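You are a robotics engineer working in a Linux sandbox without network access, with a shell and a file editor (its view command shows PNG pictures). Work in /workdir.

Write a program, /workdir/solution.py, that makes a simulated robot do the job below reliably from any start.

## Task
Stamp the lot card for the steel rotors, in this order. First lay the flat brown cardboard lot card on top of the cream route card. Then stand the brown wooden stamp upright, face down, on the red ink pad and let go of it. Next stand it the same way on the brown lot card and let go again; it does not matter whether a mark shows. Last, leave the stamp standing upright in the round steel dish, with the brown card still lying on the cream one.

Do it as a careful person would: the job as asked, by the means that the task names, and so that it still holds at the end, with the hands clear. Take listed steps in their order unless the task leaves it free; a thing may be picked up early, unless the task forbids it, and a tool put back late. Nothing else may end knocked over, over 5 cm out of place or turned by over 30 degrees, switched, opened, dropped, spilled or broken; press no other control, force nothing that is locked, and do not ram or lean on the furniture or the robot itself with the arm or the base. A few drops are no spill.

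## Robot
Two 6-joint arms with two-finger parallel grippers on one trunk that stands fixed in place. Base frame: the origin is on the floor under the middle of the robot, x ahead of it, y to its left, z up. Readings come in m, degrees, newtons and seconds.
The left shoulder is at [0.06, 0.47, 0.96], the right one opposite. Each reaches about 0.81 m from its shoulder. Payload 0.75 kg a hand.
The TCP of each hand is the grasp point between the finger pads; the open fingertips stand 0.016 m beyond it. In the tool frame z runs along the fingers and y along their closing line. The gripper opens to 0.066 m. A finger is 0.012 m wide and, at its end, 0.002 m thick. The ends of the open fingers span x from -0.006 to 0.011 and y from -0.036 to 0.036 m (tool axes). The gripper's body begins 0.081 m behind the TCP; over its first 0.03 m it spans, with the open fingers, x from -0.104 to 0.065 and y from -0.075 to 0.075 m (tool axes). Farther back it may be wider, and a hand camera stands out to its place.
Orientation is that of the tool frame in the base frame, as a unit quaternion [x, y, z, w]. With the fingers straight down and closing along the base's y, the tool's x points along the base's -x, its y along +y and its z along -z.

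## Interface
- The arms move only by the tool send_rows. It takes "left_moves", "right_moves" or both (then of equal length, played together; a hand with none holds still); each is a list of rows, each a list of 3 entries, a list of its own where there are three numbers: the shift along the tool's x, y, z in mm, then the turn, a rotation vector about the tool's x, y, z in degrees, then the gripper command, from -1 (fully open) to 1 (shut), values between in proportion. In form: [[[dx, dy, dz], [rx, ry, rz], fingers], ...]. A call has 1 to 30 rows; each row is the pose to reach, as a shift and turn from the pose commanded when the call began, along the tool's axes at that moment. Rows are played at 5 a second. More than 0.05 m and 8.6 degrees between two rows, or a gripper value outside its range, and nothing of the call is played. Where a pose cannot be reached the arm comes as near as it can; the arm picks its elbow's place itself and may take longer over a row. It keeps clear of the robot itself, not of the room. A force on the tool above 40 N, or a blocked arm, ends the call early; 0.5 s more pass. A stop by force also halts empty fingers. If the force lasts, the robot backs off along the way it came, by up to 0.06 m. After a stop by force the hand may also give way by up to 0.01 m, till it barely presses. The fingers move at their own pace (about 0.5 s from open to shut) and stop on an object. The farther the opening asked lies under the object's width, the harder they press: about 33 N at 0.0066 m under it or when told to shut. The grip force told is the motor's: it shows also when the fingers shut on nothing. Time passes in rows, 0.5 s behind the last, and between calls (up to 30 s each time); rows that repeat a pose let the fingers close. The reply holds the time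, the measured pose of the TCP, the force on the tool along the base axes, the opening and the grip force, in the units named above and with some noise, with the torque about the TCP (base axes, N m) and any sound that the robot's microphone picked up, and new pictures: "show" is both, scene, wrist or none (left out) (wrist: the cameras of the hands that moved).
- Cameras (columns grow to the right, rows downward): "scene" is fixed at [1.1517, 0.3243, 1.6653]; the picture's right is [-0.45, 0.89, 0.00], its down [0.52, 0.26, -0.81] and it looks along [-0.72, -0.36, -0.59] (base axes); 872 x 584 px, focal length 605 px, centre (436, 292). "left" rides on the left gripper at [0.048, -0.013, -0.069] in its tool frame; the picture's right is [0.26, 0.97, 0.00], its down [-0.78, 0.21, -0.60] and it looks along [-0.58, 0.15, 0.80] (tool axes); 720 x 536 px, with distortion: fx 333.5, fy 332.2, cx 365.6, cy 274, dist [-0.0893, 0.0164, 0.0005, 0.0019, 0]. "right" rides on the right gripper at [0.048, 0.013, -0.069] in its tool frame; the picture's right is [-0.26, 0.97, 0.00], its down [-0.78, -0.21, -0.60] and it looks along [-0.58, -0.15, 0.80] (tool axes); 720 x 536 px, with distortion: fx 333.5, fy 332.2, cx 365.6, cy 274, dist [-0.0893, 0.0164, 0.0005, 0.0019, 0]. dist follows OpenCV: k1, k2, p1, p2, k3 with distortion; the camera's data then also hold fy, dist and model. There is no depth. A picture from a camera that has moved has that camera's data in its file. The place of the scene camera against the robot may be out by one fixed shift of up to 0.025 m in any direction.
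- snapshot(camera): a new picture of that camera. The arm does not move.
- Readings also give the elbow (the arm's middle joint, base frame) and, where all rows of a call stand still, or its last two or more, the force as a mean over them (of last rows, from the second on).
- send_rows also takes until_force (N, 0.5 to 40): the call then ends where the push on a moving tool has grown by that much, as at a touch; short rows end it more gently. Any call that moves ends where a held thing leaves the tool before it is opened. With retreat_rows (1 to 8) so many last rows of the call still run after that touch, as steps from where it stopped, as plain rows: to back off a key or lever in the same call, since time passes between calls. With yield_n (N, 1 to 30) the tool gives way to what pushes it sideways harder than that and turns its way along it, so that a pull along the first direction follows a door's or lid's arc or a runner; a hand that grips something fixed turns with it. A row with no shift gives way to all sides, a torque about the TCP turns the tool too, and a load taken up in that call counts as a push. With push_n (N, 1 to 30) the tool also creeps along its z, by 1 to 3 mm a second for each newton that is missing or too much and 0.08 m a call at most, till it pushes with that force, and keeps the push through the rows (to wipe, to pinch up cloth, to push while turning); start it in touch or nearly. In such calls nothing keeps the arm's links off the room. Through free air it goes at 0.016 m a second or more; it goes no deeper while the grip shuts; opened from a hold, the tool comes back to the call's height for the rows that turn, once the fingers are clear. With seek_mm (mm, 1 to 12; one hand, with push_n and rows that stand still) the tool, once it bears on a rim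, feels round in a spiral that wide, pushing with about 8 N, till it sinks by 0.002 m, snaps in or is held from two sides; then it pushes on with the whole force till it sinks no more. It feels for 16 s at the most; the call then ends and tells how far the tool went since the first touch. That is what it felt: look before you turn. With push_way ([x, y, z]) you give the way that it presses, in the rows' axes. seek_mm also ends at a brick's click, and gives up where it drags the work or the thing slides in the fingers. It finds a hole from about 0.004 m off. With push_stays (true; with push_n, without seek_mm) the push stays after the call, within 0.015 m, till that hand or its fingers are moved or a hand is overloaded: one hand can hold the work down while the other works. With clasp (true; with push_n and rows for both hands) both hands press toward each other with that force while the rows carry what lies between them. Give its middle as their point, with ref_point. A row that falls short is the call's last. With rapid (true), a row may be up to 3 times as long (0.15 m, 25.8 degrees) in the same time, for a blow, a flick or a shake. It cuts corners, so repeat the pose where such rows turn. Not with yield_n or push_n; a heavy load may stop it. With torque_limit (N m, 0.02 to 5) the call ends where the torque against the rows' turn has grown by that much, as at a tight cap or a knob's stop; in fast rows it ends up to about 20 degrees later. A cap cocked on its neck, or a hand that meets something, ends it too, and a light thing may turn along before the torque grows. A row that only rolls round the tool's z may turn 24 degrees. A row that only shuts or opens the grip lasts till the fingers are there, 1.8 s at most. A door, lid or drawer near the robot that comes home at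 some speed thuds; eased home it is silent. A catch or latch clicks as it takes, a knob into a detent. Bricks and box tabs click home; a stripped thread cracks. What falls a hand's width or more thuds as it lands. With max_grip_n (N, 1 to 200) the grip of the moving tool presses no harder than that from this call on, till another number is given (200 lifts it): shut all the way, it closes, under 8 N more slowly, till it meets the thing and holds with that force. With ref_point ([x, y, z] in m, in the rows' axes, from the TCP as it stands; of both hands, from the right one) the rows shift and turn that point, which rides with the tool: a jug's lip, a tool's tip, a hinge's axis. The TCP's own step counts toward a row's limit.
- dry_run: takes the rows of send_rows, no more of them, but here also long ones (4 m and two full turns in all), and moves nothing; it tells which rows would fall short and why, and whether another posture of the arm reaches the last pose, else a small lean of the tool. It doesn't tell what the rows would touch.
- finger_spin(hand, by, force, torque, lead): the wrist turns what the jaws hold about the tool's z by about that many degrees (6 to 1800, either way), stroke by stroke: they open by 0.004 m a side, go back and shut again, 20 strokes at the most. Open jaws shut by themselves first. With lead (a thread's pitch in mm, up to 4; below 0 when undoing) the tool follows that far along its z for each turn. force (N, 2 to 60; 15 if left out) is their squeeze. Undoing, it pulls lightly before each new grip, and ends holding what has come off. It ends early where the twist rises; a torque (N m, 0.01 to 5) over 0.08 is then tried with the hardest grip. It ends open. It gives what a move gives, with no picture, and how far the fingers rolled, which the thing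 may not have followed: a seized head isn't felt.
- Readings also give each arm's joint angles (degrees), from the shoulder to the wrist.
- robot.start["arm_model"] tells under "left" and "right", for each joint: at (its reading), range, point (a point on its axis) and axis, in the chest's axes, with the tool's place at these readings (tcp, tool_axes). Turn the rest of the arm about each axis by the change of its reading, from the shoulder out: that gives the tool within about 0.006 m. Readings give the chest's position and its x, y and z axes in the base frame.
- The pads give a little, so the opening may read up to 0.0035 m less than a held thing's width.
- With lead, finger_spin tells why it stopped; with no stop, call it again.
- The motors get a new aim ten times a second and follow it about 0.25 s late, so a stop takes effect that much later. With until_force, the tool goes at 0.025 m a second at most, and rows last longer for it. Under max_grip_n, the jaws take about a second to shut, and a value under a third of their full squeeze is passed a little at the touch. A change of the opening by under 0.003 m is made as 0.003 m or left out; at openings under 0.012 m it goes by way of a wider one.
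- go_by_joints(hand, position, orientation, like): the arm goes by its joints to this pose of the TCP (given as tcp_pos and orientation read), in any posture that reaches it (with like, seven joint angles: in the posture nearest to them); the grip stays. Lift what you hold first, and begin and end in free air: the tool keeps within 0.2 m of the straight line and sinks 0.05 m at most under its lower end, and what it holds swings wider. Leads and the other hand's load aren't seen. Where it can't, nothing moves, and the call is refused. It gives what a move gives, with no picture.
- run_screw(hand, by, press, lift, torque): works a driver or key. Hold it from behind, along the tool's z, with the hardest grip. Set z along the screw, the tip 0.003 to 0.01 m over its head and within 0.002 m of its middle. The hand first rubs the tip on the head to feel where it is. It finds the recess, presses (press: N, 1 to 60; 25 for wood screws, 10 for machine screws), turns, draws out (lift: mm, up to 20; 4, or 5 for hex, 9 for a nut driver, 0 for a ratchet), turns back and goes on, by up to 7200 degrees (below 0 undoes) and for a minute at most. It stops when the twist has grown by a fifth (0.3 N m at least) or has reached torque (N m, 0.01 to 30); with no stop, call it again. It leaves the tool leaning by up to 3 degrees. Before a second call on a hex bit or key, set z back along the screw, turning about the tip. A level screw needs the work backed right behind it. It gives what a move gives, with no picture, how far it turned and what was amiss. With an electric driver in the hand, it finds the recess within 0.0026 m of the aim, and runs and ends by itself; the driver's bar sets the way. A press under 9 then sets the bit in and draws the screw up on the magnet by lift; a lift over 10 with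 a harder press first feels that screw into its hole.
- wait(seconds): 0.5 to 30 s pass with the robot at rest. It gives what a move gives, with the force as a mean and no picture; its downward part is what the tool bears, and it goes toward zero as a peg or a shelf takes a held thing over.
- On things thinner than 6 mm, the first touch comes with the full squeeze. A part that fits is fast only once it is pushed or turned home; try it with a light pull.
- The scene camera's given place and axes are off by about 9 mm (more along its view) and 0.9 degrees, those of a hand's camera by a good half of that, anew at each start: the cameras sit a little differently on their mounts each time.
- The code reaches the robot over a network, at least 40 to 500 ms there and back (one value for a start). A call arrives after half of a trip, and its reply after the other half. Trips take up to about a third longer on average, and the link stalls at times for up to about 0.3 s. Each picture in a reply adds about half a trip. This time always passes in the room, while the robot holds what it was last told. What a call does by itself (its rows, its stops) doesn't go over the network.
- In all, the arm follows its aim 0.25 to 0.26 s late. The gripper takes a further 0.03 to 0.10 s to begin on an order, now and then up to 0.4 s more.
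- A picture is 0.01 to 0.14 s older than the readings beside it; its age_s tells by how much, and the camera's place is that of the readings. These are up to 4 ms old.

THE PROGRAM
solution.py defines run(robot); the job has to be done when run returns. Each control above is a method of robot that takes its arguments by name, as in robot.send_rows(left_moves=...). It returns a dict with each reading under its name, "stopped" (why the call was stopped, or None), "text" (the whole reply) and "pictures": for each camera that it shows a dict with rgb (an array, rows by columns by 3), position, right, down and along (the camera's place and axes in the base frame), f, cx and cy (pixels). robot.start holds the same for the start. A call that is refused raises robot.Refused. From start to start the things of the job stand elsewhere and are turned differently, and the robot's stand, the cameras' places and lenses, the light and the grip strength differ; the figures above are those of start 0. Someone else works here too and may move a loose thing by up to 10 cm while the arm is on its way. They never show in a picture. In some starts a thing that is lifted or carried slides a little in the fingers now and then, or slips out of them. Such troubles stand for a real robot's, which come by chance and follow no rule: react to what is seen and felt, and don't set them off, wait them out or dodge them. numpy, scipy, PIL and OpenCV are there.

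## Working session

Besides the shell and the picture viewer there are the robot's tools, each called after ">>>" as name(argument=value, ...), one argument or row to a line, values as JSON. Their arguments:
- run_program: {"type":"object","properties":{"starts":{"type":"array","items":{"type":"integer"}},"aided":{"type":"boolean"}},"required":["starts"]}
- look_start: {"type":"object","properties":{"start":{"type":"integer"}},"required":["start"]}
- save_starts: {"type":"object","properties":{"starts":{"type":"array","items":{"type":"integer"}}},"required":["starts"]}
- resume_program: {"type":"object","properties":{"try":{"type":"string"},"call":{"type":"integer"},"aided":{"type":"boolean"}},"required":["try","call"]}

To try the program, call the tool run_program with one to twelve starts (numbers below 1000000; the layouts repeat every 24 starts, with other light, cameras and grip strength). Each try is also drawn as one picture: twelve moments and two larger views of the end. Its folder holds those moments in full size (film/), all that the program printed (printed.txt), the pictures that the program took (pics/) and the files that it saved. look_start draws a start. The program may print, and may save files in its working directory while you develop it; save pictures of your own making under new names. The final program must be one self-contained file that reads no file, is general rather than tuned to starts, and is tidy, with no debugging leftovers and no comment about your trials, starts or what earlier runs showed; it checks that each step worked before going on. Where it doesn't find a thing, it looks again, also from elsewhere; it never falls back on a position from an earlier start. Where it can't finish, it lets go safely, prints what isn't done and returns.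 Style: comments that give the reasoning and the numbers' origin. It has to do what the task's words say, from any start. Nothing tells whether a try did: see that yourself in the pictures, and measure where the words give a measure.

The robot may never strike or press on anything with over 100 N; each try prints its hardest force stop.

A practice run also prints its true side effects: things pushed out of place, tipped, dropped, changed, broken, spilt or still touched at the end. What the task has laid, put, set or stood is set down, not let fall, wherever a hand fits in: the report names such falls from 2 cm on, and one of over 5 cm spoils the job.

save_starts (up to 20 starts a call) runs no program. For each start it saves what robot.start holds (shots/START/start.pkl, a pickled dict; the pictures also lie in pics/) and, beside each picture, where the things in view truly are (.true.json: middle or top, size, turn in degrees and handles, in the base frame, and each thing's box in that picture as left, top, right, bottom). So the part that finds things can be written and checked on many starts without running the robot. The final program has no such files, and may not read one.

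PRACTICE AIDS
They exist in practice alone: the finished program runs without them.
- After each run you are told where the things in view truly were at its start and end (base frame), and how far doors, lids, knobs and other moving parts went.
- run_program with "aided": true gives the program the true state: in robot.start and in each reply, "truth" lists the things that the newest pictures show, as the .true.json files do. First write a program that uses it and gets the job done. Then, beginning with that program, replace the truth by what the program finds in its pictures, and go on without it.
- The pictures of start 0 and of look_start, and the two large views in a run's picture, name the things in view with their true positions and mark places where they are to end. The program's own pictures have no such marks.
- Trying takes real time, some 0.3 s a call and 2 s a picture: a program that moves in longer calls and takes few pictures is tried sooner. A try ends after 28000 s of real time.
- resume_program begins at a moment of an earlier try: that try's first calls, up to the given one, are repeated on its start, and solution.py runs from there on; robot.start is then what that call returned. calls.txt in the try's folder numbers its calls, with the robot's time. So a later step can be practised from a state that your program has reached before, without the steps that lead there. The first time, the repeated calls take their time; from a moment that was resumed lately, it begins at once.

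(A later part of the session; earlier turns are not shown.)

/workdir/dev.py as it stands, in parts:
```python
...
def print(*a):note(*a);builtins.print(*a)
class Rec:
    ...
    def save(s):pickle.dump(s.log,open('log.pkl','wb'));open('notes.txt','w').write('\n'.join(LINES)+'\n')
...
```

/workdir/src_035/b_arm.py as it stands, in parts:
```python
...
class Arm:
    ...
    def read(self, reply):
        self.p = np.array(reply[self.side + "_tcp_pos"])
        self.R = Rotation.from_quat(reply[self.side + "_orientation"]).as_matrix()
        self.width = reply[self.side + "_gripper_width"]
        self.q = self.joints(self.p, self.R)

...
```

View /workdir/runs/035_start682085/film.png

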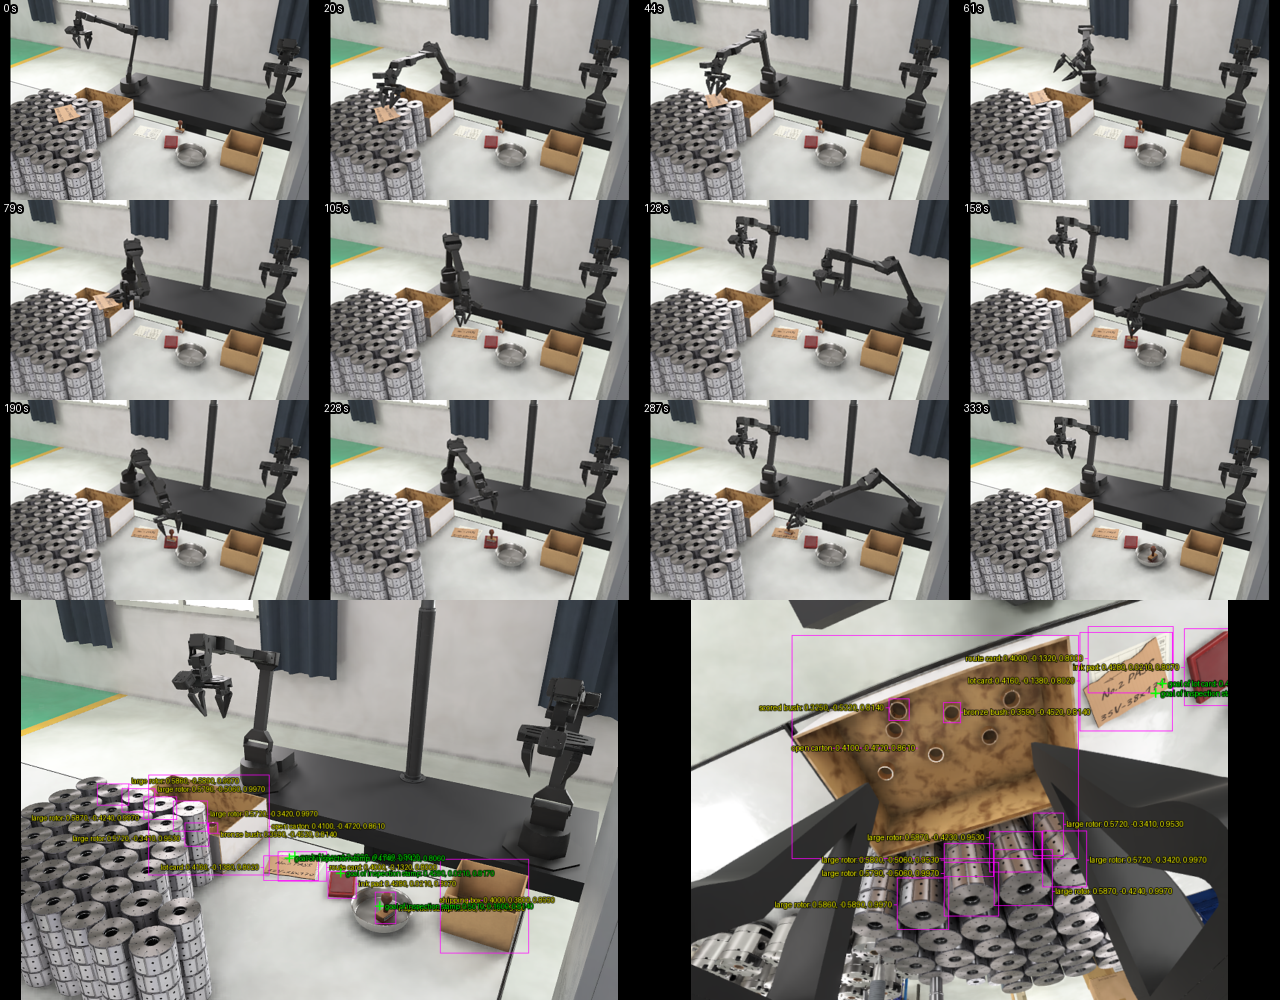

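```bash
cd /workdir && ls runs/035_start682085 runs/035_start682085/pics | head -80; sed -n 1,12p runs/035_start682085/calls.txt | cut -c1-200
```

```text
runs/035_start682085:
calls.txt
film
film.png
pics
printed.txt
solution.py

runs/035_start682085/pics:
000_left.json
000_left.png
000_right.json
000_right.png
000_scene.json
000_scene.png
005_right.json
005_right.png
008_right.json
008_right.png
010_right.json
010_right.png
012_right.json
012_right.png
029_right.json
029_right.png
031_right.json
031_right.png
044_right.json
044_right.png
048_right.json
048_right.png
062_right.json
062_right.png
065_right.json
065_right.png
084_right.json
084_right.png
088_left.json
088_left.png
091_left.json
091_left.png
093_left.json
093_left.png
096_left.json
096_left.png
098_left.json
098_left.png
100_left.json
100_left.png
102_left.json
102_left.png
106_left.json
106_left.png
109_left.json
109_left.png
125_left.json
125_left.png
130_right.json
130_right.png
132_right.json
132_right.png
134_right.json
134_right.png
136_right.json
136_right.png
139_right.json
139_right.png
142_right.json
142_right.png
144_right.json
144_right.png
161_right.json
161_right.png
163_right.json
163_right.png
165_right.json
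165_right.png
168_right.json
168_right.png
170_right.json
1 1.0 s send_rows
2 7.3 s send_rows
3 8.1 s send_rows
4 8.2 s snapshot
5 12.9 s send_rows
6 13.0 s snapshot
7 15.1 s send_rows
8 15.2 s snapshot
9 17.5 s send_rows
10 17.6 s snapshot
11 20.2 s send_rows
12 21.3 s send_rows
```

```bash
cd /workdir && cat > after.py <<'E'
import sys,glob,os,re
import numpy as np
from PIL import Image,ImageDraw
rows=[]
for d in sorted(sum((glob.glob('runs/'+a) for a in sys.argv[2:]),[])):
    calls=[l.split() for l in open(d+'/calls.txt')]
    n=0;picks=[]
    for c in calls:
        if c[3]=='snapshot':
            if n>=9: picks.append(int(c[0]))
            n=0
        else: n+=1
    files=sorted(glob.glob(d+'/pics/*.png'))
    idx={int(os.path.basename(f)[:3]):f for f in files}
    fs=[idx.get(p+1) or idx.get(p) for p in picks]
    print(d,picks)
    rows.append((d,fs[-5:]))
W,H=250,186
im=Image.new('RGB',(5*W,len(rows)*H))
dr=ImageDraw.Draw(im)
for r,(d,fs) in enumerate(rows):
    for c,f in enumerate(fs):
        im.paste(Image.open(f).convert('RGB').crop((120,0,600,357)).resize((W,H),Image.LANCZOS),(c*W,r*H))
        dr.text((c*W+2,r*H+2),d[-6:]+' '+os.path.basename(f)[:-4],fill=(0,0,255))
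im.save(sys.argv[1])
E
python3 after.py pics/a1.png '035_start[123]*' ; python3 after.py pics/a2.png '035_start[4-9]*'
```

```text
runs/035_start126489 [23, 36, 50, 64, 101, 133, 164]
runs/035_start131232 [23, 35, 51, 63, 94, 123, 155]
runs/035_start237610 [22, 34, 48, 63, 97, 126, 157]
runs/035_start247561 [22, 34, 48, 59, 95, 124, 156]
runs/035_start348731 [22, 34, 48, 59, 97, 130, 163]
runs/035_start358250 [23, 35, 49, 64, 101, 130, 161]
runs/035_start469011 [21, 46, 59, 96, 126, 157, 184]
runs/035_start571324 [22, 47, 60, 96, 127, 157]
runs/035_start682085 [23, 35, 49, 66, 100, 132, 161, 194]
runs/035_start793134 [24, 36, 50, 61, 95, 124, 154]
runs/035_start804247 [24, 37, 51, 66, 101, 131, 161]
runs/035_start915368 [23, 36, 50, 65, 102, 132, 163]Traceback (most recent call last):
    fp.seek(0)
    ^^^^^^^
AttributeError: 'NoneType' object has no attribute 'seek'

During handling of the above exception, another exception occurred:

Traceback (most recent call last):
  File "/workdir/after.py", line 23, in <module>
    im.paste(Image.open(f).convert('RGB').crop((120,0,600,357)).resize((W,H),Image.LANCZOS),(c*W,r*H))
             ~~~~~~~~~~^^^
AttributeError: 'NoneType' object has no attribute 'read'
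Traceback (most recent call last):
AttributeError: 'NoneType' object has no attribute 'seek'

During handling of the above exception, another exception occurred:

Traceback (most recent call last):
  File "/workdir/after.py", line 23, in <module>
    im.paste(Image.open(f).convert('RGB').crop((120,0,600,357)).resize((W,H),Image.LANCZOS),(c*W,r*H))
             ~~~~~~~~~~^^^
AttributeError: 'NoneType' object has no attribute 'read'
```

```bash
cd /workdir && cat sh.py; ls runs/035_start682085/pics/*.png | xargs -n1 basename | tr '\n' ' '; grep snapshot runs/035_start682085/calls.txt | cut -d' ' -f1 | tr '\n' ' '
```

```text
from S import *
import sys
# sh.py run scale ncols idx...
r=glob.glob('runs/'+sys.argv[1]+'*')[0];ims=[];lab=[];idx=[int(a) for a in sys.argv[4:]]
for d in views(r):
    if d['i'] in idx or not idx:ims.append(over(d['v']));lab.append('%d %s'%(d['i'],d['tag']))
sheet(ims,int(sys.argv[3]),float(sys.argv[2]),labels=lab)
000_left.png 000_right.png 000_scene.png 005_right.png 008_right.png 010_right.png 012_right.png 029_right.png 031_right.png 044_right.png 048_right.png 062_right.png 065_right.png 084_right.png 088_left.png 091_left.png 093_left.png 096_left.png 098_left.png 100_left.png 102_left.png 106_left.png 109_left.png 125_left.png 130_right.png 132_right.png 134_right.png 136_right.png 139_right.png 142_right.png 144_right.png 161_right.png 163_right.png 165_right.png 168_right.png 170_right.png 172_right.png 193_right.png 197_left.png 199_left.png 201_left.png 203_left.png 205_left.png 210_left.png 212_left.png 229_left.png 233_right.png 4 6 8 10 23 25 35 38 49 51 66 69 71 73 75 77 79 81 84 86 100 104 106 108 110 112 115 117 132 134 136 138 140 142 161 164 166 168 170 172 176 178 194 197 
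```

```bash
cd /workdir && python3 - <<'E'
s=open('after.py').read()
s=s.replace("""    idx={int(os.path.basename(f)[:3]):f for f in files}
    fs=[idx.get(p+1) or idx.get(p) for p in picks]""","""    snaps=[int(c[0]) for c in calls if c[3]=='snapshot']
    assert len(snaps)==len(files)-3
    fs=[files[3+snaps.index(p)] for p in picks]""")
open('after.py','w').write(s)
E
python3 after.py pics/a1.png '035_start[123]*' >/dev/null; python3 after.py pics/a2.png '035_start[4-9]*' > /dev/null
```

```text
(no output)
```

View /workdir/pics/a1.png

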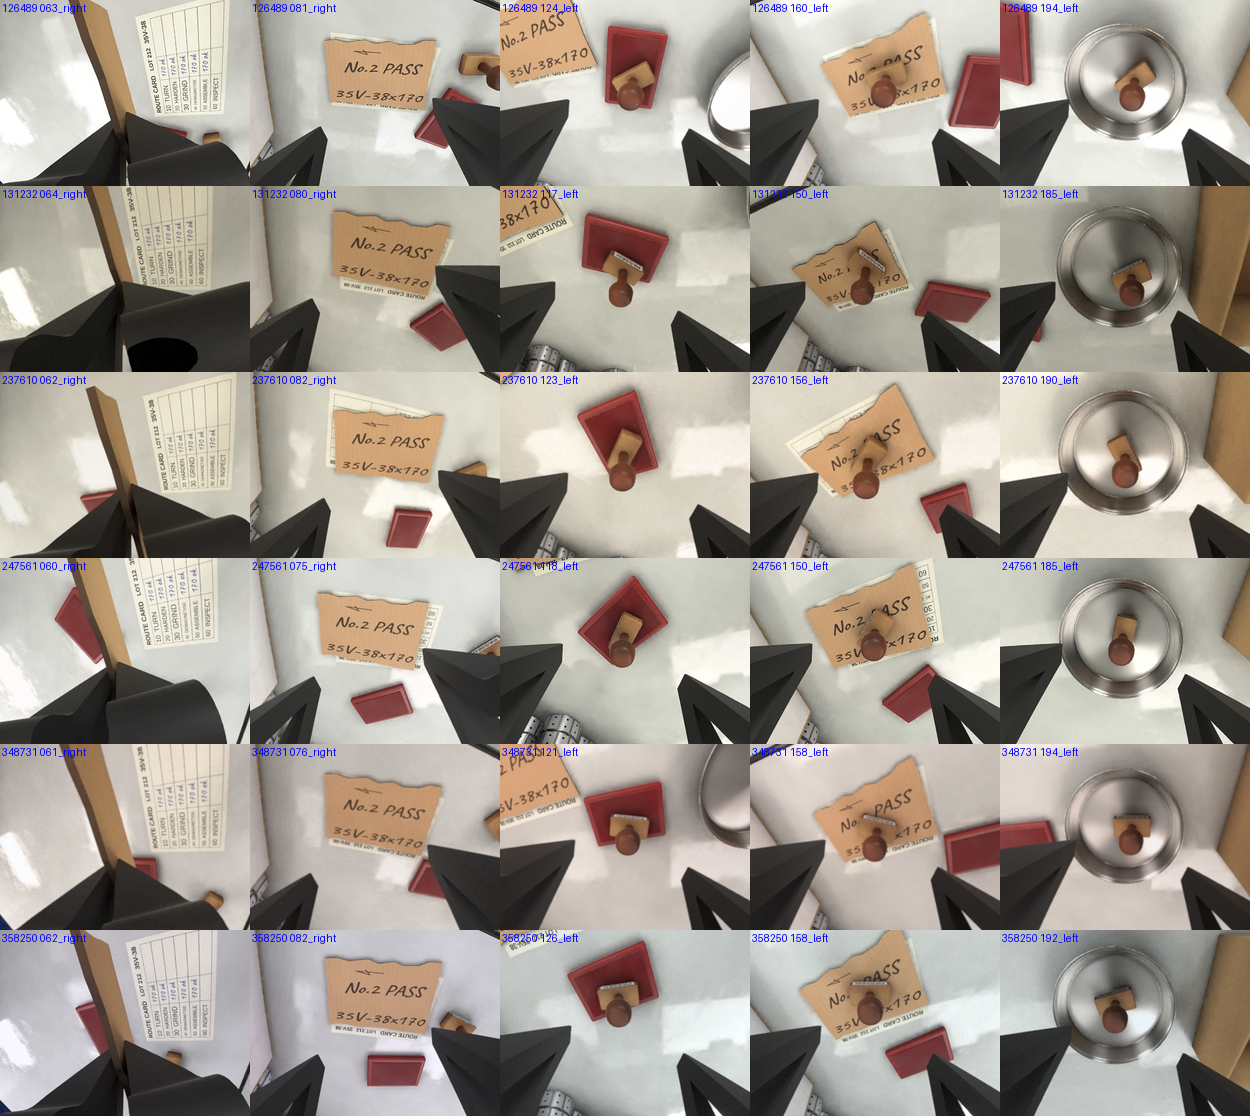

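View /workdir/pics/a2.png

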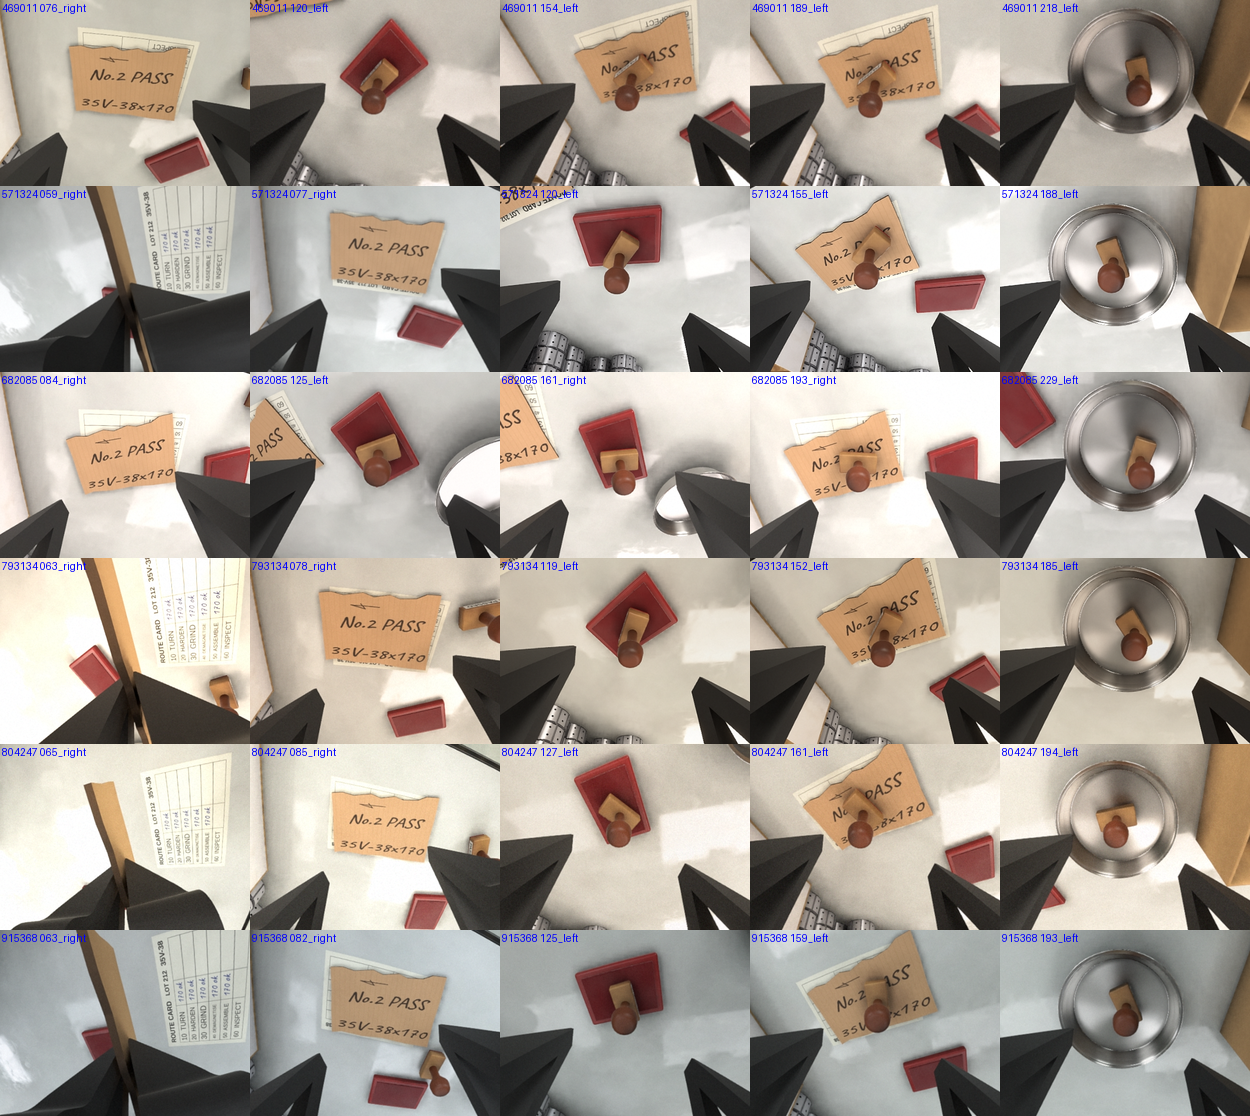

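```bash
python3 -c "
import random
random.seed(5)
print([24*random.randrange(4000,41000)+k for k in range(12,24)])"
```

```text
[497772, 659917, 929678, 141615, 828376, 487721, 177570, 342715, 274076, 680781, 833782, 483839]
```

>>> run_program(
  starts=[497772,659917,929678,141615,828376,487721,177570,342715,274076,680781,833782,483839],
)

```text
start 497772: the program ran to its end; ended at 299 s after 168 calls; force stops 0; side effects: none; picture: runs/036_start497772/film.png
truly, at the start (base frame, m): lot card middle [0.659, -0.404, 1.02], turned -90.0 degrees; route card middle [0.35, -0.135, 0.8], turned -84.0 degrees; inspection stamp middle [0.285, 0.04, 0.835], turned 3.0 degrees; ink pad middle [0.406, 0.006, 0.807], turned 56.0 degrees; dish top [0.397, 0.188, 0.814], turned -103.0 degrees; shipping box middle [0.35, 0.38, 0.855], turned -90.0 degrees; large rotor middle [0.532, -0.672, 0.997], turned -85.0 degrees; large rotor middle [0.536, -0.589, 0.997], turned -72.0 degrees; large rotor middle [0.532, -0.672, 0.953], turned -81.0 degrees; bronze bush middle [0.303, -0.552, 0.814], turned -90.0 degrees; scored bush middle [0.275, -0.532, 0.814], turned -90.0 degrees; bronze bush middle [0.37, -0.602, 0.814], turned -90.0 degrees; large rotor middle [0.537, -0.589, 0.953], turned -56.0 degrees; large rotor middle [0.529, -0.506, 0.997], turned -82.0 degrees; large rotor middle [0.532, -0.672, 0.909], turned -70.0 degrees; right parts cupboard door middle [0.279, 0.818, 0.92], turned to 0.0 degrees (shut 0.0, open 105.0)
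truly, at the end (base frame, m): lot card middle [0.353, -0.142, 0.802], turned -52.0 degrees; route card middle [0.352, -0.133, 0.8], turned -84.0 degrees; inspection stamp middle [0.385, 0.182, 0.849], turned 90.0 degrees; ink pad middle [0.406, 0.005, 0.807], turned 56.0 degrees; dish top [0.397, 0.188, 0.814], turned -103.0 degrees; large rotor middle [0.529, -0.506, 0.997], turned -82.0 degrees; large rotor middle [0.537, -0.424, 0.997], turned -60.0 degrees; large rotor middle [0.522, -0.342, 0.997], turned -57.0 degrees; large rotor middle [0.53, -0.506, 0.953], turned -72.0 degrees; large rotor middle [0.536, -0.589, 0.997], turned -72.0 degrees; large rotor middle [0.537, -0.423, 0.953], turned -88.0 degrees; large rotor middle [0.522, -0.341, 0.953], turned -86.0 degrees; open carton middle [0.36, -0.472, 0.861], turned -90.0 degrees; shipping box middle [0.35, 0.38, 0.855], turned -90.0 degrees; large rotor middle [0.537, -0.589, 0.953], turned -56.0 degrees; large rotor middle [0.53, -0.506, 0.909], turned -69.0 degrees
truly, parts that move: right parts cupboard door turns from 0 (shut) to 105 (open) degrees: 0 at the start, 0 to 0 on the way, 0 at the end
The job is done.

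start 659917: the program ran to its end; ended at 276 s after 165 calls; force stops 0; side effects: none; picture: runs/036_start659917/film.png
truly, at the start (base frame, m): lot card middle [0.659, -0.254, 1.02], turned -90.0 degrees; route card middle [0.35, 0.015, 0.8], turned -84.0 degrees; inspection stamp middle [0.26, 0.159, 0.835], turned -129.0 degrees; ink pad middle [0.409, 0.169, 0.807], turned 179.0 degrees; dish top [0.34, 0.306, 0.814], turned 1.0 degrees; large rotor middle [0.532, -0.522, 0.997], turned -85.0 degrees; large rotor middle [0.532, -0.522, 0.953], turned -81.0 degrees; large rotor middle [0.536, -0.439, 0.997], turned -72.0 degrees; large rotor middle [0.532, -0.522, 0.909], turned -70.0 degrees; large rotor middle [0.617, -0.526, 0.997], turned -78.0 degrees; steel parts dish middle [0.34, 0.306, 0.821], turned 1.0 degrees; bronze bush middle [0.37, -0.452, 0.814], turned -90.0 degrees; large rotor middle [0.532, -0.522, 0.866], turned -88.0 degrees; large rotor middle [0.529, -0.356, 0.997], turned -82.0 degrees; large rotor middle [0.617, -0.526, 0.953], turned -67.0 degrees; bronze bush middle [0.303, -0.402, 0.814], turned -90.0 degrees
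truly, at the end (base frame, m): lot card middle [0.357, 0.018, 0.802], turned -48.0 degrees; route card middle [0.354, 0.014, 0.8], turned -84.0 degrees; inspection stamp middle [0.322, 0.318, 0.849], turned -57.0 degrees; ink pad middle [0.41, 0.169, 0.807], turned 179.0 degrees; dish top [0.34, 0.306, 0.814], turned 1.0 degrees; large rotor middle [0.536, -0.439, 0.997], turned -72.0 degrees; large rotor middle [0.532, -0.522, 0.997], turned -85.0 degrees; large rotor middle [0.529, -0.356, 0.997], turned -82.0 degrees; large rotor middle [0.537, -0.439, 0.953], turned -56.0 degrees; large rotor middle [0.532, -0.522, 0.953], turned -81.0 degrees; large rotor middle [0.53, -0.356, 0.953], turned -72.0 degrees; large rotor middle [0.537, -0.274, 0.997], turned -60.0 degrees; shipping box middle [0.35, 0.53, 0.855], turned -90.0 degrees; large rotor middle [0.537, -0.439, 0.909], turned -84.0 degrees; large rotor middle [0.532, -0.522, 0.909], turned -70.0 degrees; open carton middle [0.36, -0.322, 0.861], turned -90.0 degrees
The job is done.

start 929678: the program ran to its end; ended at 313 s after 175 calls; force stops 0; side effects: none; picture: runs/036_start929678/film.png
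truly, at the start (base frame, m): lot card middle [0.709, -0.454, 1.02], turned -90.0 degrees; route card middle [0.4, -0.185, 0.8], turned -84.0 degrees; inspection stamp middle [0.407, -0.046, 0.835], turned 64.0 degrees; ink pad middle [0.52, 0.06, 0.807], turned -55.0 degrees; dish top [0.357, 0.151, 0.814], turned -2.0 degrees; shipping box middle [0.4, 0.33, 0.855], turned -90.0 degrees; scored bush middle [0.326, -0.582, 0.814], turned -90.0 degrees; bronze bush middle [0.353, -0.602, 0.814], turned -90.0 degrees; large rotor middle [0.582, -0.722, 0.997], turned -85.0 degrees; bronze bush middle [0.42, -0.652, 0.814], turned -90.0 degrees; large rotor middle [0.587, -0.639, 0.997], turned -72.0 degrees; open carton middle [0.411, -0.522, 0.861], turned -90.0 degrees; large rotor middle [0.582, -0.722, 0.953], turned -81.0 degrees; bronze bush middle [0.359, -0.502, 0.814], turned -90.0 degrees; large rotor middle [0.579, -0.556, 0.997], turned -82.0 degrees; right parts cupboard door middle [0.329, 0.768, 0.92], turned to 0.0 degrees (shut 0.0, open 105.0)
truly, at the end (base frame, m): lot card middle [0.412, -0.183, 0.802], turned -39.0 degrees; route card middle [0.403, -0.187, 0.8], turned -84.0 degrees; inspection stamp middle [0.356, 0.141, 0.849], turned 100.0 degrees; ink pad middle [0.52, 0.059, 0.807], turned -55.0 degrees; dish top [0.357, 0.151, 0.814], turned -2.0 degrees; large rotor middle [0.572, -0.391, 0.997], turned -57.0 degrees; large rotor middle [0.587, -0.474, 0.997], turned -60.0 degrees; large rotor middle [0.579, -0.556, 0.997], turned -82.0 degrees; large rotor middle [0.572, -0.391, 0.953], turned -86.0 degrees; open carton middle [0.411, -0.522, 0.861], turned -90.0 degrees; large rotor middle [0.587, -0.473, 0.953], turned -88.0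 degrees; bronze bush middle [0.359, -0.502, 0.814], turned -90.0 degrees; shipping box middle [0.4, 0.33, 0.855], turned -90.0 degrees; bronze bush middle [0.368, -0.402, 0.814], turned -90.0 degrees; large rotor middle [0.58, -0.556, 0.953], turned -72.0 degrees; bronze bush middle [0.418, -0.452, 0.814], turned -90.0 degrees
truly, parts that move: right parts cupboard door turns from 0 (shut) to 105 (open) degrees: 0 at the start, 0 to 0 on the way, 0 at the end
The job is done.

start 141615: the program ran to its end; ended at 296 s after 162 calls; force stops 0; side effects: none; picture: runs/036_start141615/film.png
truly, at the start (base frame, m): lot card middle [0.659, -0.254, 1.02], turned -90.0 degrees; route card middle [0.35, 0.015, 0.8], turned -84.0 degrees; inspection stamp middle [0.255, 0.184, 0.835], turned -110.0 degrees; ink pad middle [0.49, 0.063, 0.807], turned -8.0 degrees; dish top [0.386, 0.338, 0.814], turned -177.0 degrees; large rotor middle [0.532, -0.522, 0.997], turned -85.0 degrees; large rotor middle [0.532, -0.522, 0.953], turned -81.0 degrees; large rotor middle [0.536, -0.439, 0.997], turned -72.0 degrees; large rotor middle [0.532, -0.522, 0.909], turned -70.0 degrees; large rotor middle [0.537, -0.439, 0.953], turned -56.0 degrees; large rotor middle [0.617, -0.526, 0.997], turned -78.0 degrees; bronze bush middle [0.37, -0.452, 0.814], turned -90.0 degrees; large rotor middle [0.532, -0.522, 0.866], turned -88.0 degrees; large rotor middle [0.529, -0.356, 0.997], turned -82.0 degrees; large rotor middle [0.537, -0.439, 0.909], turned -84.0 degrees; bronze bush middle [0.303, -0.402, 0.814], turned -90.0 degrees
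truly, at the end (base frame, m): lot card middle [0.353, 0.014, 0.802], turned -48.0 degrees; route card middle [0.353, 0.015, 0.8], turned -84.0 degrees; inspection stamp middle [0.376, 0.333, 0.849], turned -129.0 degrees; ink pad middle [0.491, 0.062, 0.807], turned -8.0 degrees; dish top [0.386, 0.338, 0.814], turned -177.0 degrees; large rotor middle [0.536, -0.439, 0.997], turned -72.0 degrees; large rotor middle [0.532, -0.522, 0.997], turned -85.0 degrees; large rotor middle [0.529, -0.356, 0.997], turned -82.0 degrees; large rotor middle [0.537, -0.439, 0.953], turned -56.0 degrees; large rotor middle [0.532, -0.522, 0.953], turned -81.0 degrees; large rotor middle [0.53, -0.356, 0.953], turned -72.0 degrees; shipping box middle [0.35, 0.53, 0.855], turned -90.0 degrees; large rotor middle [0.537, -0.274, 0.997], turned -60.0 degrees; large rotor middle [0.537, -0.439, 0.909], turned -84.0 degrees; large rotor middle [0.532, -0.522, 0.909], turned -70.0 degrees; large rotor middle [0.53, -0.356, 0.909], turned -69.0 degrees
The job is done.

start 828376: the program ran to its end; ended at 292 s after 167 calls; force stops 0; side effects: none; picture: runs/036_start828376/film.png
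truly, at the start (base frame, m): lot card middle [0.709, -0.454, 1.02], turned -90.0 degrees; route card middle [0.4, -0.185, 0.8], turned -84.0 degrees; inspection stamp middle [0.383, -0.023, 0.835], turned 14.0 degrees; ink pad middle [0.493, -0.066, 0.807], turned -9.0 degrees; dish top [0.523, 0.125, 0.814], turned -89.0 degrees; shipping box middle [0.4, 0.33, 0.855], turned -90.0 degrees; scored bush middle [0.325, -0.582, 0.814], turned -90.0 degrees; bronze bush middle [0.353, -0.602, 0.814], turned -90.0 degrees; bronze bush middle [0.42, -0.652, 0.814], turned -90.0 degrees; large rotor middle [0.582, -0.722, 0.997], turned -85.0 degrees; open carton middle [0.41, -0.522, 0.861], turned -90.0 degrees; right parts cupboard door middle [0.329, 0.768, 0.92], turned to 0.0 degrees (shut 0.0, open 105.0); large rotor middle [0.586, -0.639, 0.997], turned -72.0 degrees; bronze bush middle [0.359, -0.502, 0.814], turned -90.0 degrees; bronze bush middle [0.418, -0.552, 0.814], turned -90.0 degrees; large rotor middle [0.582, -0.722, 0.953], turned -81.0 degrees
truly, at the end (base frame, m): lot card middle [0.4, -0.179, 0.802], turned -50.0 degrees; route card middle [0.404, -0.179, 0.8], turned -84.0 degrees; inspection stamp middle [0.519, 0.113, 0.849], turned 73.0 degrees; ink pad middle [0.493, -0.066, 0.807], turned -9.0 degrees; dish top [0.523, 0.125, 0.814], turned -88.0 degrees; large rotor middle [0.572, -0.392, 0.997], turned -57.0 degrees; large rotor middle [0.587, -0.474, 0.997], turned -60.0 degrees; large rotor middle [0.579, -0.556, 0.997], turned -82.0 degrees; open carton middle [0.41, -0.522, 0.861], turned -90.0 degrees; large rotor middle [0.572, -0.391, 0.953], turned -86.0 degrees; large rotor middle [0.587, -0.473, 0.953], turned -88.0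 degrees; bronze bush middle [0.359, -0.502, 0.814], turned -90.0 degrees; bronze bush middle [0.368, -0.402, 0.814], turned -90.0 degrees; shipping box middle [0.4, 0.33, 0.855], turned -90.0 degrees; large rotor middle [0.58, -0.556, 0.953], turned -72.0 degrees; bronze bush middle [0.418, -0.452, 0.814], turned -90.0 degrees
truly, parts that move: right parts cupboard door turns from 0 (shut) to 105 (open) degrees: 0 at the start, 0 to 0 on the way, 0 at the end
The job is done.

start 487721: the program ran to its end; ended at 257 s after 159 calls; force stops 0; side effects: none; picture: runs/036_start487721/film.png
truly, at the start (base frame, m): lot card middle [0.709, -0.404, 1.02], turned -90.0 degrees; route card middle [0.4, -0.135, 0.8], turned -84.0 degrees; inspection stamp middle [0.336, 0.06, 0.835], turned 132.0 degrees; ink pad middle [0.522, -0.009, 0.807], turned 41.0 degrees; dish top [0.363, 0.191, 0.814], turned 11.0 degrees; shipping box middle [0.4, 0.38, 0.855], turned -90.0 degrees; scored bush middle [0.326, -0.532, 0.814], turned -90.0 degrees; bronze bush middle [0.353, -0.552, 0.814], turned -90.0 degrees; large rotor middle [0.582, -0.672, 0.997], turned -85.0 degrees; bronze bush middle [0.42, -0.602, 0.814], turned -90.0 degrees; large rotor middle [0.587, -0.589, 0.997], turned -72.0 degrees; large rotor middle [0.582, -0.672, 0.953], turned -81.0 degrees; right parts cupboard door middle [0.329, 0.818, 0.92], turned to 0.0 degrees (shut 0.0, open 105.0); open carton middle [0.411, -0.472, 0.861], turned -90.0 degrees; large rotor middle [0.587, -0.589, 0.953], turned -56.0 degrees; large rotor middle [0.579, -0.506, 0.997], turned -82.0 degrees
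truly, at the end (base frame, m): lot card middle [0.404, -0.136, 0.802], turned -45.0 degrees; route card middle [0.402, -0.136, 0.8], turned -84.0 degrees; inspection stamp middle [0.352, 0.194, 0.849], turned 169.0 degrees; ink pad middle [0.523, -0.01, 0.807], turned 40.0 degrees; dish top [0.363, 0.191, 0.814], turned 11.0 degrees; large rotor middle [0.579, -0.506, 0.997], turned -82.0 degrees; large rotor middle [0.587, -0.424, 0.997], turned -60.0 degrees; large rotor middle [0.572, -0.341, 0.997], turned -57.0 degrees; open carton middle [0.411, -0.472, 0.861], turned -90.0 degrees; shipping box middle [0.4, 0.38, 0.855], turned -90.0 degrees; large rotor middle [0.58, -0.506, 0.953], turned -72.0 degrees; bronze bush middle [0.359, -0.452, 0.814], turned -90.0 degrees; large rotor middle [0.587, -0.423, 0.953], turned -88.0 degrees; large rotor middle [0.587, -0.589, 0.997], turned -72.0 degrees; scored bush middle [0.326, -0.532, 0.814], turned -90.0 degrees; large rotor middle [0.572, -0.341, 0.953], turned -86.0 degrees
truly, parts that move: right parts cupboard door turns from 0 (shut) to 105 (open) degrees: 0 at the start, 0 to 0 on the way, 0 at the end
The job is done.

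start 177570: the program ran to its end; ended at 256 s after 163 calls; force stops 0; side effects: none; picture: runs/036_start177570/film.png
truly, at the start (base frame, m): lot card middle [0.659, -0.354, 1.02], turned -90.0 degrees; route card middle [0.35, -0.085, 0.8], turned -84.0 degrees; inspection stamp middle [0.321, 0.066, 0.835], turned -91.0 degrees; ink pad middle [0.477, 0.022, 0.807], turned -5.0 degrees; dish top [0.402, 0.239, 0.814], turned -161.0 degrees; shipping box middle [0.35, 0.43, 0.855], turned -90.0 degrees; large rotor middle [0.532, -0.622, 0.997], turned -85.0 degrees; large rotor middle [0.532, -0.622, 0.953], turned -81.0 degrees; large rotor middle [0.536, -0.539, 0.997], turned -72.0 degrees; bronze bush middle [0.37, -0.552, 0.814], turned -90.0 degrees; bronze bush middle [0.303, -0.502, 0.814], turned -90.0 degrees; large rotor middle [0.532, -0.622, 0.909], turned -70.0 degrees; large rotor middle [0.537, -0.539, 0.953], turned -56.0 degrees; scored bush middle [0.275, -0.482, 0.814], turned -90.0 degrees; large rotor middle [0.529, -0.456, 0.997], turned -82.0 degrees; large rotor middle [0.617, -0.626, 0.997], turned -78.0 degrees
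truly, at the end (base frame, m): lot card middle [0.357, -0.089, 0.802], turned -52.0 degrees; route card middle [0.356, -0.083, 0.8], turned -84.0 degrees; inspection stamp middle [0.385, 0.251, 0.849], turned -24.0 degrees; ink pad middle [0.478, 0.022, 0.807], turned -5.0 degrees; dish top [0.402, 0.239, 0.814], turned -161.0 degrees; large rotor middle [0.529, -0.456, 0.997], turned -82.0 degrees; large rotor middle [0.537, -0.374, 0.997], turned -60.0 degrees; large rotor middle [0.536, -0.539, 0.997], turned -72.0 degrees; large rotor middle [0.53, -0.456, 0.953], turned -72.0 degrees; large rotor middle [0.522, -0.292, 0.997], turned -57.0 degrees; large rotor middle [0.537, -0.373, 0.953], turned -88.0 degrees; large rotor middle [0.537, -0.539, 0.953], turned -56.0 degrees; large rotor middle [0.532, -0.622, 0.997], turned -85.0 degrees; open carton middle [0.36, -0.422, 0.861], turned -90.0 degrees; shipping box middle [0.35, 0.43, 0.855], turned -90.0 degrees; large rotor middle [0.53, -0.456, 0.909], turned -69.0 degrees
The job is done.

start 342715: the program ran to its end; ended at 273 s after 164 calls; force stops 0; side effects: none; picture: runs/036_start342715/film.png
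truly, at the start (base frame, m): lot card middle [0.659, -0.454, 1.02], turned -90.0 degrees; route card middle [0.35, -0.185, 0.8], turned -84.0 degrees; inspection stamp middle [0.355, -0.083, 0.835], turned 34.0 degrees; ink pad middle [0.471, -0.079, 0.807], turned -10.0 degrees; dish top [0.381, 0.132, 0.814], turned -36.0 degrees; shipping box middle [0.35, 0.33, 0.855], turned -90.0 degrees; scored bush middle [0.275, -0.582, 0.814], turned -90.0 degrees; bronze bush middle [0.303, -0.602, 0.814], turned -90.0 degrees; large rotor middle [0.532, -0.722, 0.997], turned -85.0 degrees; large rotor middle [0.536, -0.639, 0.997], turned -72.0 degrees; bronze bush middle [0.37, -0.652, 0.814], turned -90.0 degrees; large rotor middle [0.532, -0.722, 0.953], turned -81.0 degrees; open carton middle [0.36, -0.522, 0.861], turned -90.0 degrees; large rotor middle [0.529, -0.556, 0.997], turned -82.0 degrees; large rotor middle [0.537, -0.639, 0.953], turned -56.0 degrees; bronze bush middle [0.309, -0.502, 0.814], turned -90.0 degrees
truly, at the end (base frame, m): lot card middle [0.352, -0.19, 0.802], turned -51.0 degrees; route card middle [0.353, -0.18, 0.8], turned -84.0 degrees; inspection stamp middle [0.374, 0.126, 0.849], turned 24.0 degrees; ink pad middle [0.471, -0.079, 0.807], turned -10.0 degrees; dish top [0.381, 0.132, 0.814], turned -36.0 degrees; large rotor middle [0.522, -0.392, 0.997], turned -57.0 degrees; large rotor middle [0.537, -0.474, 0.997], turned -60.0 degrees; large rotor middle [0.529, -0.556, 0.997], turned -82.0 degrees; large rotor middle [0.522, -0.391, 0.953], turned -86.0 degrees; large rotor middle [0.537, -0.473, 0.953], turned -89.0 degrees; large rotor middle [0.53, -0.556, 0.953], turned -72.0 degrees; open carton middle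 [0.36, -0.522, 0.861], turned -90.0 degrees; large rotor middle [0.536, -0.639, 0.997], turned -72.0 degrees; large rotor middle [0.522, -0.392, 0.909], turned -76.0 degrees; large rotor middle [0.537, -0.473, 0.909], turned -58.0 degrees; large rotor middle [0.605, -0.396, 0.997], turned -60.0 degrees
truly, parts that move: right parts cupboard door turns from 0 (shut) to 105 (open) degrees: 0 at the start, 0 to 0 on the way, 0 at the end
The job is done.

start 274076: the program ran to its end; ended at 276 s after 166 calls; force stops 0; side effects: none; picture: runs/036_start274076/film.png
truly, at the start (base frame, m): lot card middle [0.659, -0.304, 1.02], turned -90.0 degrees; route card middle [0.35, -0.035, 0.8], turned -84.0 degrees; inspection stamp middle [0.34, 0.065, 0.835], turned -27.0 degrees; ink pad middle [0.47, 0.031, 0.807], turned -60.0 degrees; dish top [0.386, 0.258, 0.814], turned -178.0 degrees; large rotor middle [0.532, -0.572, 0.997], turned -85.0 degrees; large rotor middle [0.532, -0.572, 0.953], turned -81.0 degrees; large rotor middle [0.536, -0.489, 0.997], turned -72.0 degrees; steel parts dish middle [0.386, 0.258, 0.821], turned -178.0 degrees; large rotor middle [0.532, -0.572, 0.909], turned -70.0 degrees; bronze bush middle [0.37, -0.502, 0.814], turned -90.0 degrees; large rotor middle [0.537, -0.489, 0.953], turned -56.0 degrees; bronze bush middle [0.303, -0.452, 0.814], turned -90.0 degrees; scored bush middle [0.275, -0.432, 0.814], turned -90.0 degrees; large rotor middle [0.617, -0.576, 0.997], turned -78.0 degrees; large rotor middle [0.532, -0.572, 0.866], turned -88.0 degrees
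truly, at the end (base frame, m): lot card middle [0.346, -0.045, 0.802], turned -51.0 degrees; route card middle [0.353, -0.037, 0.8], turned -84.0 degrees; inspection stamp middle [0.37, 0.26, 0.849], turned -6.0 degrees; ink pad middle [0.47, 0.031, 0.807], turned -60.0 degrees; dish top [0.386, 0.258, 0.814], turned -178.0 degrees; large rotor middle [0.529, -0.406, 0.997], turned -82.0 degrees; large rotor middle [0.536, -0.489, 0.997], turned -72.0 degrees; large rotor middle [0.532, -0.572, 0.997], turned -85.0 degrees; large rotor middle [0.53, -0.406, 0.953], turned -72.0 degrees; large rotor middle [0.537, -0.324, 0.997], turned -60.0 degrees; large rotor middle [0.537, -0.489, 0.953], turned -56.0 degrees; shipping box middle [0.35, 0.48, 0.855], turned -90.0 degrees; large rotor middle [0.532, -0.572, 0.953], turned -81.0 degrees; open carton middle [0.36, -0.372, 0.861], turned -90.0 degrees; large rotor middle [0.537, -0.323, 0.953], turned -88.0 degrees; large rotor middle [0.53, -0.406, 0.909], turned -69.0 degrees
The job is done.

start 680781: the program ran to its end; ended at 309 s after 163 calls; force stops 0; side effects: none; picture: runs/036_start680781/film.png
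truly, at the start (base frame, m): lot card middle [0.659, -0.404, 1.02], turned -90.0 degrees; route card middle [0.35, -0.135, 0.8], turned -84.0 degrees; inspection stamp middle [0.335, -0.023, 0.835], turned -28.0 degrees; ink pad middle [0.444, 0.004, 0.807], turned 43.0 degrees; dish top [0.386, 0.174, 0.814], turned -155.0 degrees; shipping box middle [0.35, 0.38, 0.855], turned -90.0 degrees; large rotor middle [0.532, -0.672, 0.997], turned -85.0 degrees; large rotor middle [0.536, -0.589, 0.997], turned -72.0 degrees; bronze bush middle [0.303, -0.552, 0.814], turned -90.0 degrees; large rotor middle [0.532, -0.672, 0.953], turned -81.0 degrees; scored bush middle [0.275, -0.532, 0.814], turned -90.0 degrees; bronze bush middle [0.37, -0.602, 0.814], turned -90.0 degrees; large rotor middle [0.537, -0.589, 0.953], turned -56.0 degrees; large rotor middle [0.529, -0.506, 0.997], turned -82.0 degrees; large rotor middle [0.532, -0.672, 0.909], turned -70.0 degrees; open carton middle [0.36, -0.472, 0.861], turned -90.0 degrees
truly, at the end (base frame, m): lot card middle [0.359, -0.138, 0.802], turned -52.0 degrees; route card middle [0.357, -0.131, 0.8], turned -85.0 degrees; inspection stamp middle [0.37, 0.18, 0.849], turned 34.0 degrees; ink pad middle [0.444, 0.004, 0.807], turned 43.0 degrees; dish top [0.386, 0.174, 0.814], turned -155.0 degrees; large rotor middle [0.529, -0.506, 0.997], turned -82.0 degrees; large rotor middle [0.537, -0.424, 0.997], turned -60.0 degrees; large rotor middle [0.522, -0.342, 0.997], turned -57.0 degrees; large rotor middle [0.53, -0.506, 0.953], turned -72.0 degrees; large rotor middle [0.536, -0.589, 0.997], turned -72.0 degrees; large rotor middle [0.537, -0.423, 0.953], turned -88.0 degrees; large rotor middle [0.522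, -0.341, 0.953], turned -86.0 degrees; open carton middle [0.36, -0.472, 0.861], turned -90.0 degrees; shipping box middle [0.35, 0.38, 0.855], turned -90.0 degrees; large rotor middle [0.537, -0.589, 0.953], turned -56.0 degrees; large rotor middle [0.53, -0.506, 0.909], turned -69.0 degrees
The job is done.

start 833782: the program ran to its end; ended at 316 s after 166 calls; force stops 0; side effects: none; picture: runs/036_start833782/film.png
truly, at the start (base frame, m): lot card middle [0.659, -0.354, 1.02], turned -90.0 degrees; route card middle [0.35, -0.085, 0.8], turned -84.0 degrees; inspection stamp middle [0.277, 0.104, 0.835], turned 104.0 degrees; ink pad middle [0.477, 0.031, 0.807], turned 71.0 degrees; dish top [0.458, 0.241, 0.814], turned 174.0 degrees; large rotor middle [0.532, -0.622, 0.997], turned -85.0 degrees; shipping box middle [0.35, 0.43, 0.855], turned -90.0 degrees; large rotor middle [0.532, -0.622, 0.953], turned -81.0 degrees; large rotor middle [0.536, -0.539, 0.997], turned -72.0 degrees; large rotor middle [0.537, -0.539, 0.953], turned -56.0 degrees; large rotor middle [0.532, -0.622, 0.909], turned -70.0 degrees; large rotor middle [0.529, -0.456, 0.997], turned -82.0 degrees; bronze bush middle [0.37, -0.552, 0.814], turned -90.0 degrees; bronze bush middle [0.303, -0.502, 0.814], turned -90.0 degrees; scored bush middle [0.275, -0.482, 0.814], turned -90.0 degrees; large rotor middle [0.617, -0.626, 0.997], turned -78.0 degrees
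truly, at the end (base frame, m): lot card middle [0.354, -0.078, 0.802], turned -45.0 degrees; route card middle [0.35, -0.085, 0.8], turned -84.0 degrees; inspection stamp middle [0.455, 0.251, 0.849], turned -135.0 degrees; ink pad middle [0.477, 0.03, 0.807], turned 71.0 degrees; dish top [0.458, 0.241, 0.814], turned 174.0 degrees; large rotor middle [0.529, -0.456, 0.997], turned -82.0 degrees; large rotor middle [0.537, -0.374, 0.997], turned -60.0 degrees; large rotor middle [0.536, -0.539, 0.997], turned -72.0 degrees; large rotor middle [0.53, -0.456, 0.953], turned -72.0 degrees; large rotor middle [0.522, -0.292, 0.997], turned -57.0 degrees; shipping box middle [0.35, 0.43, 0.855], turned -90.0 degrees; large rotor middle [0.537, -0.373, 0.953], turned -88.0 degrees; large rotor middle [0.537, -0.539, 0.953], turned -56.0 degrees; large rotor middle [0.532, -0.622, 0.997], turned -85.0 degrees; open carton middle [0.36, -0.422, 0.861], turned -90.0 degrees; large rotor middle [0.53, -0.456, 0.909], turned -69.0 degrees
The job is done.

start 483839: the program ran to its end; ended at 262 s after 161 calls; force stops 0; side effects: none; picture: runs/036_start483839/film.png
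truly, at the start (base frame, m): lot card middle [0.659, -0.404, 1.02], turned -90.0 degrees; route card middle [0.35, -0.135, 0.8], turned -84.0 degrees; inspection stamp middle [0.281, 0.007, 0.835], turned 113.0 degrees; ink pad middle [0.477, -0.042, 0.807], turned 7.0 degrees; dish top [0.472, 0.124, 0.814], turned 17.0 degrees; shipping box middle [0.35, 0.38, 0.855], turned -90.0 degrees; large rotor middle [0.532, -0.672, 0.997], turned -85.0 degrees; bronze bush middle [0.303, -0.552, 0.814], turned -90.0 degrees; large rotor middle [0.536, -0.589, 0.997], turned -72.0 degrees; scored bush middle [0.275, -0.532, 0.814], turned -90.0 degrees; large rotor middle [0.532, -0.672, 0.953], turned -81.0 degrees; bronze bush middle [0.37, -0.602, 0.814], turned -90.0 degrees; large rotor middle [0.537, -0.589, 0.953], turned -56.0 degrees; right parts cupboard door middle [0.279, 0.818, 0.92], turned to 0.0 degrees (shut 0.0, open 105.0); large rotor middle [0.529, -0.506, 0.997], turned -82.0 degrees; large rotor middle [0.532, -0.672, 0.909], turned -70.0 degrees
truly, at the end (base frame, m): lot card middle [0.345, -0.136, 0.802], turned -49.0 degrees; route card middle [0.352, -0.135, 0.8], turned -84.0 degrees; inspection stamp middle [0.455, 0.13, 0.849], turned -149.0 degrees; ink pad middle [0.477, -0.043, 0.807], turned 7.0 degrees; dish top [0.472, 0.124, 0.814], turned 17.0 degrees; large rotor middle [0.529, -0.506, 0.997], turned -82.0 degrees; large rotor middle [0.537, -0.424, 0.997], turned -61.0 degrees; large rotor middle [0.522, -0.342, 0.997], turned -57.0 degrees; large rotor middle [0.53, -0.506, 0.953], turned -72.0 degrees; large rotor middle [0.537, -0.423, 0.953], turned -89.0 degrees; large rotor middle [0.536, -0.589, 0.997], turned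 -72.0 degrees; large rotor middle [0.522, -0.341, 0.953], turned -86.0 degrees; open carton middle [0.36, -0.472, 0.861], turned -90.0 degrees; shipping box middle [0.35, 0.38, 0.855], turned -90.0 degrees; large rotor middle [0.537, -0.589, 0.953], turned -56.0 degrees; large rotor middle [0.53, -0.506, 0.909], turned -69.0 degrees
truly, parts that move: right parts cupboard door turns from 0 (shut) to 105 (open) degrees: 0 at the start, 0 to 0 on the way, 0 at the end
The job is done.
```

```bash
cd /workdir && python3 after.py pics/a1.png '036_start[1-3]*' '036_start483*' '036_start487*'; python3 after.py pics/a2.png '036_start497*' '036_start[5-9]*'; cmp solution.py runs/036_start483839/solution.py && cmp solution.py runs/035_start131232/solution.py && echo same
```

```text
runs/036_start141615 [23, 35, 49, 60, 95, 126, 156]
runs/036_start177570 [22, 34, 48, 60, 96, 128, 159]
runs/036_start274076 [23, 36, 50, 64, 100, 131, 162]
runs/036_start342715 [24, 36, 50, 62, 99, 130, 160]
runs/036_start483839 [23, 35, 49, 61, 96, 127, 157]
runs/036_start487721 [24, 36, 50, 64, 98, 126, 155]
runs/036_start497772 [23, 36, 50, 62, 97, 130, 164]
runs/036_start659917 [23, 35, 49, 62, 99, 129, 159]
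runs/036_start680781 [24, 49, 60, 96, 128, 159]
runs/036_start828376 [24, 36, 50, 61, 97, 128, 163]
runs/036_start833782 [23, 36, 50, 65, 99, 129, 162]
runs/036_start929678 [24, 36, 50, 65, 103, 136, 171]
same
```

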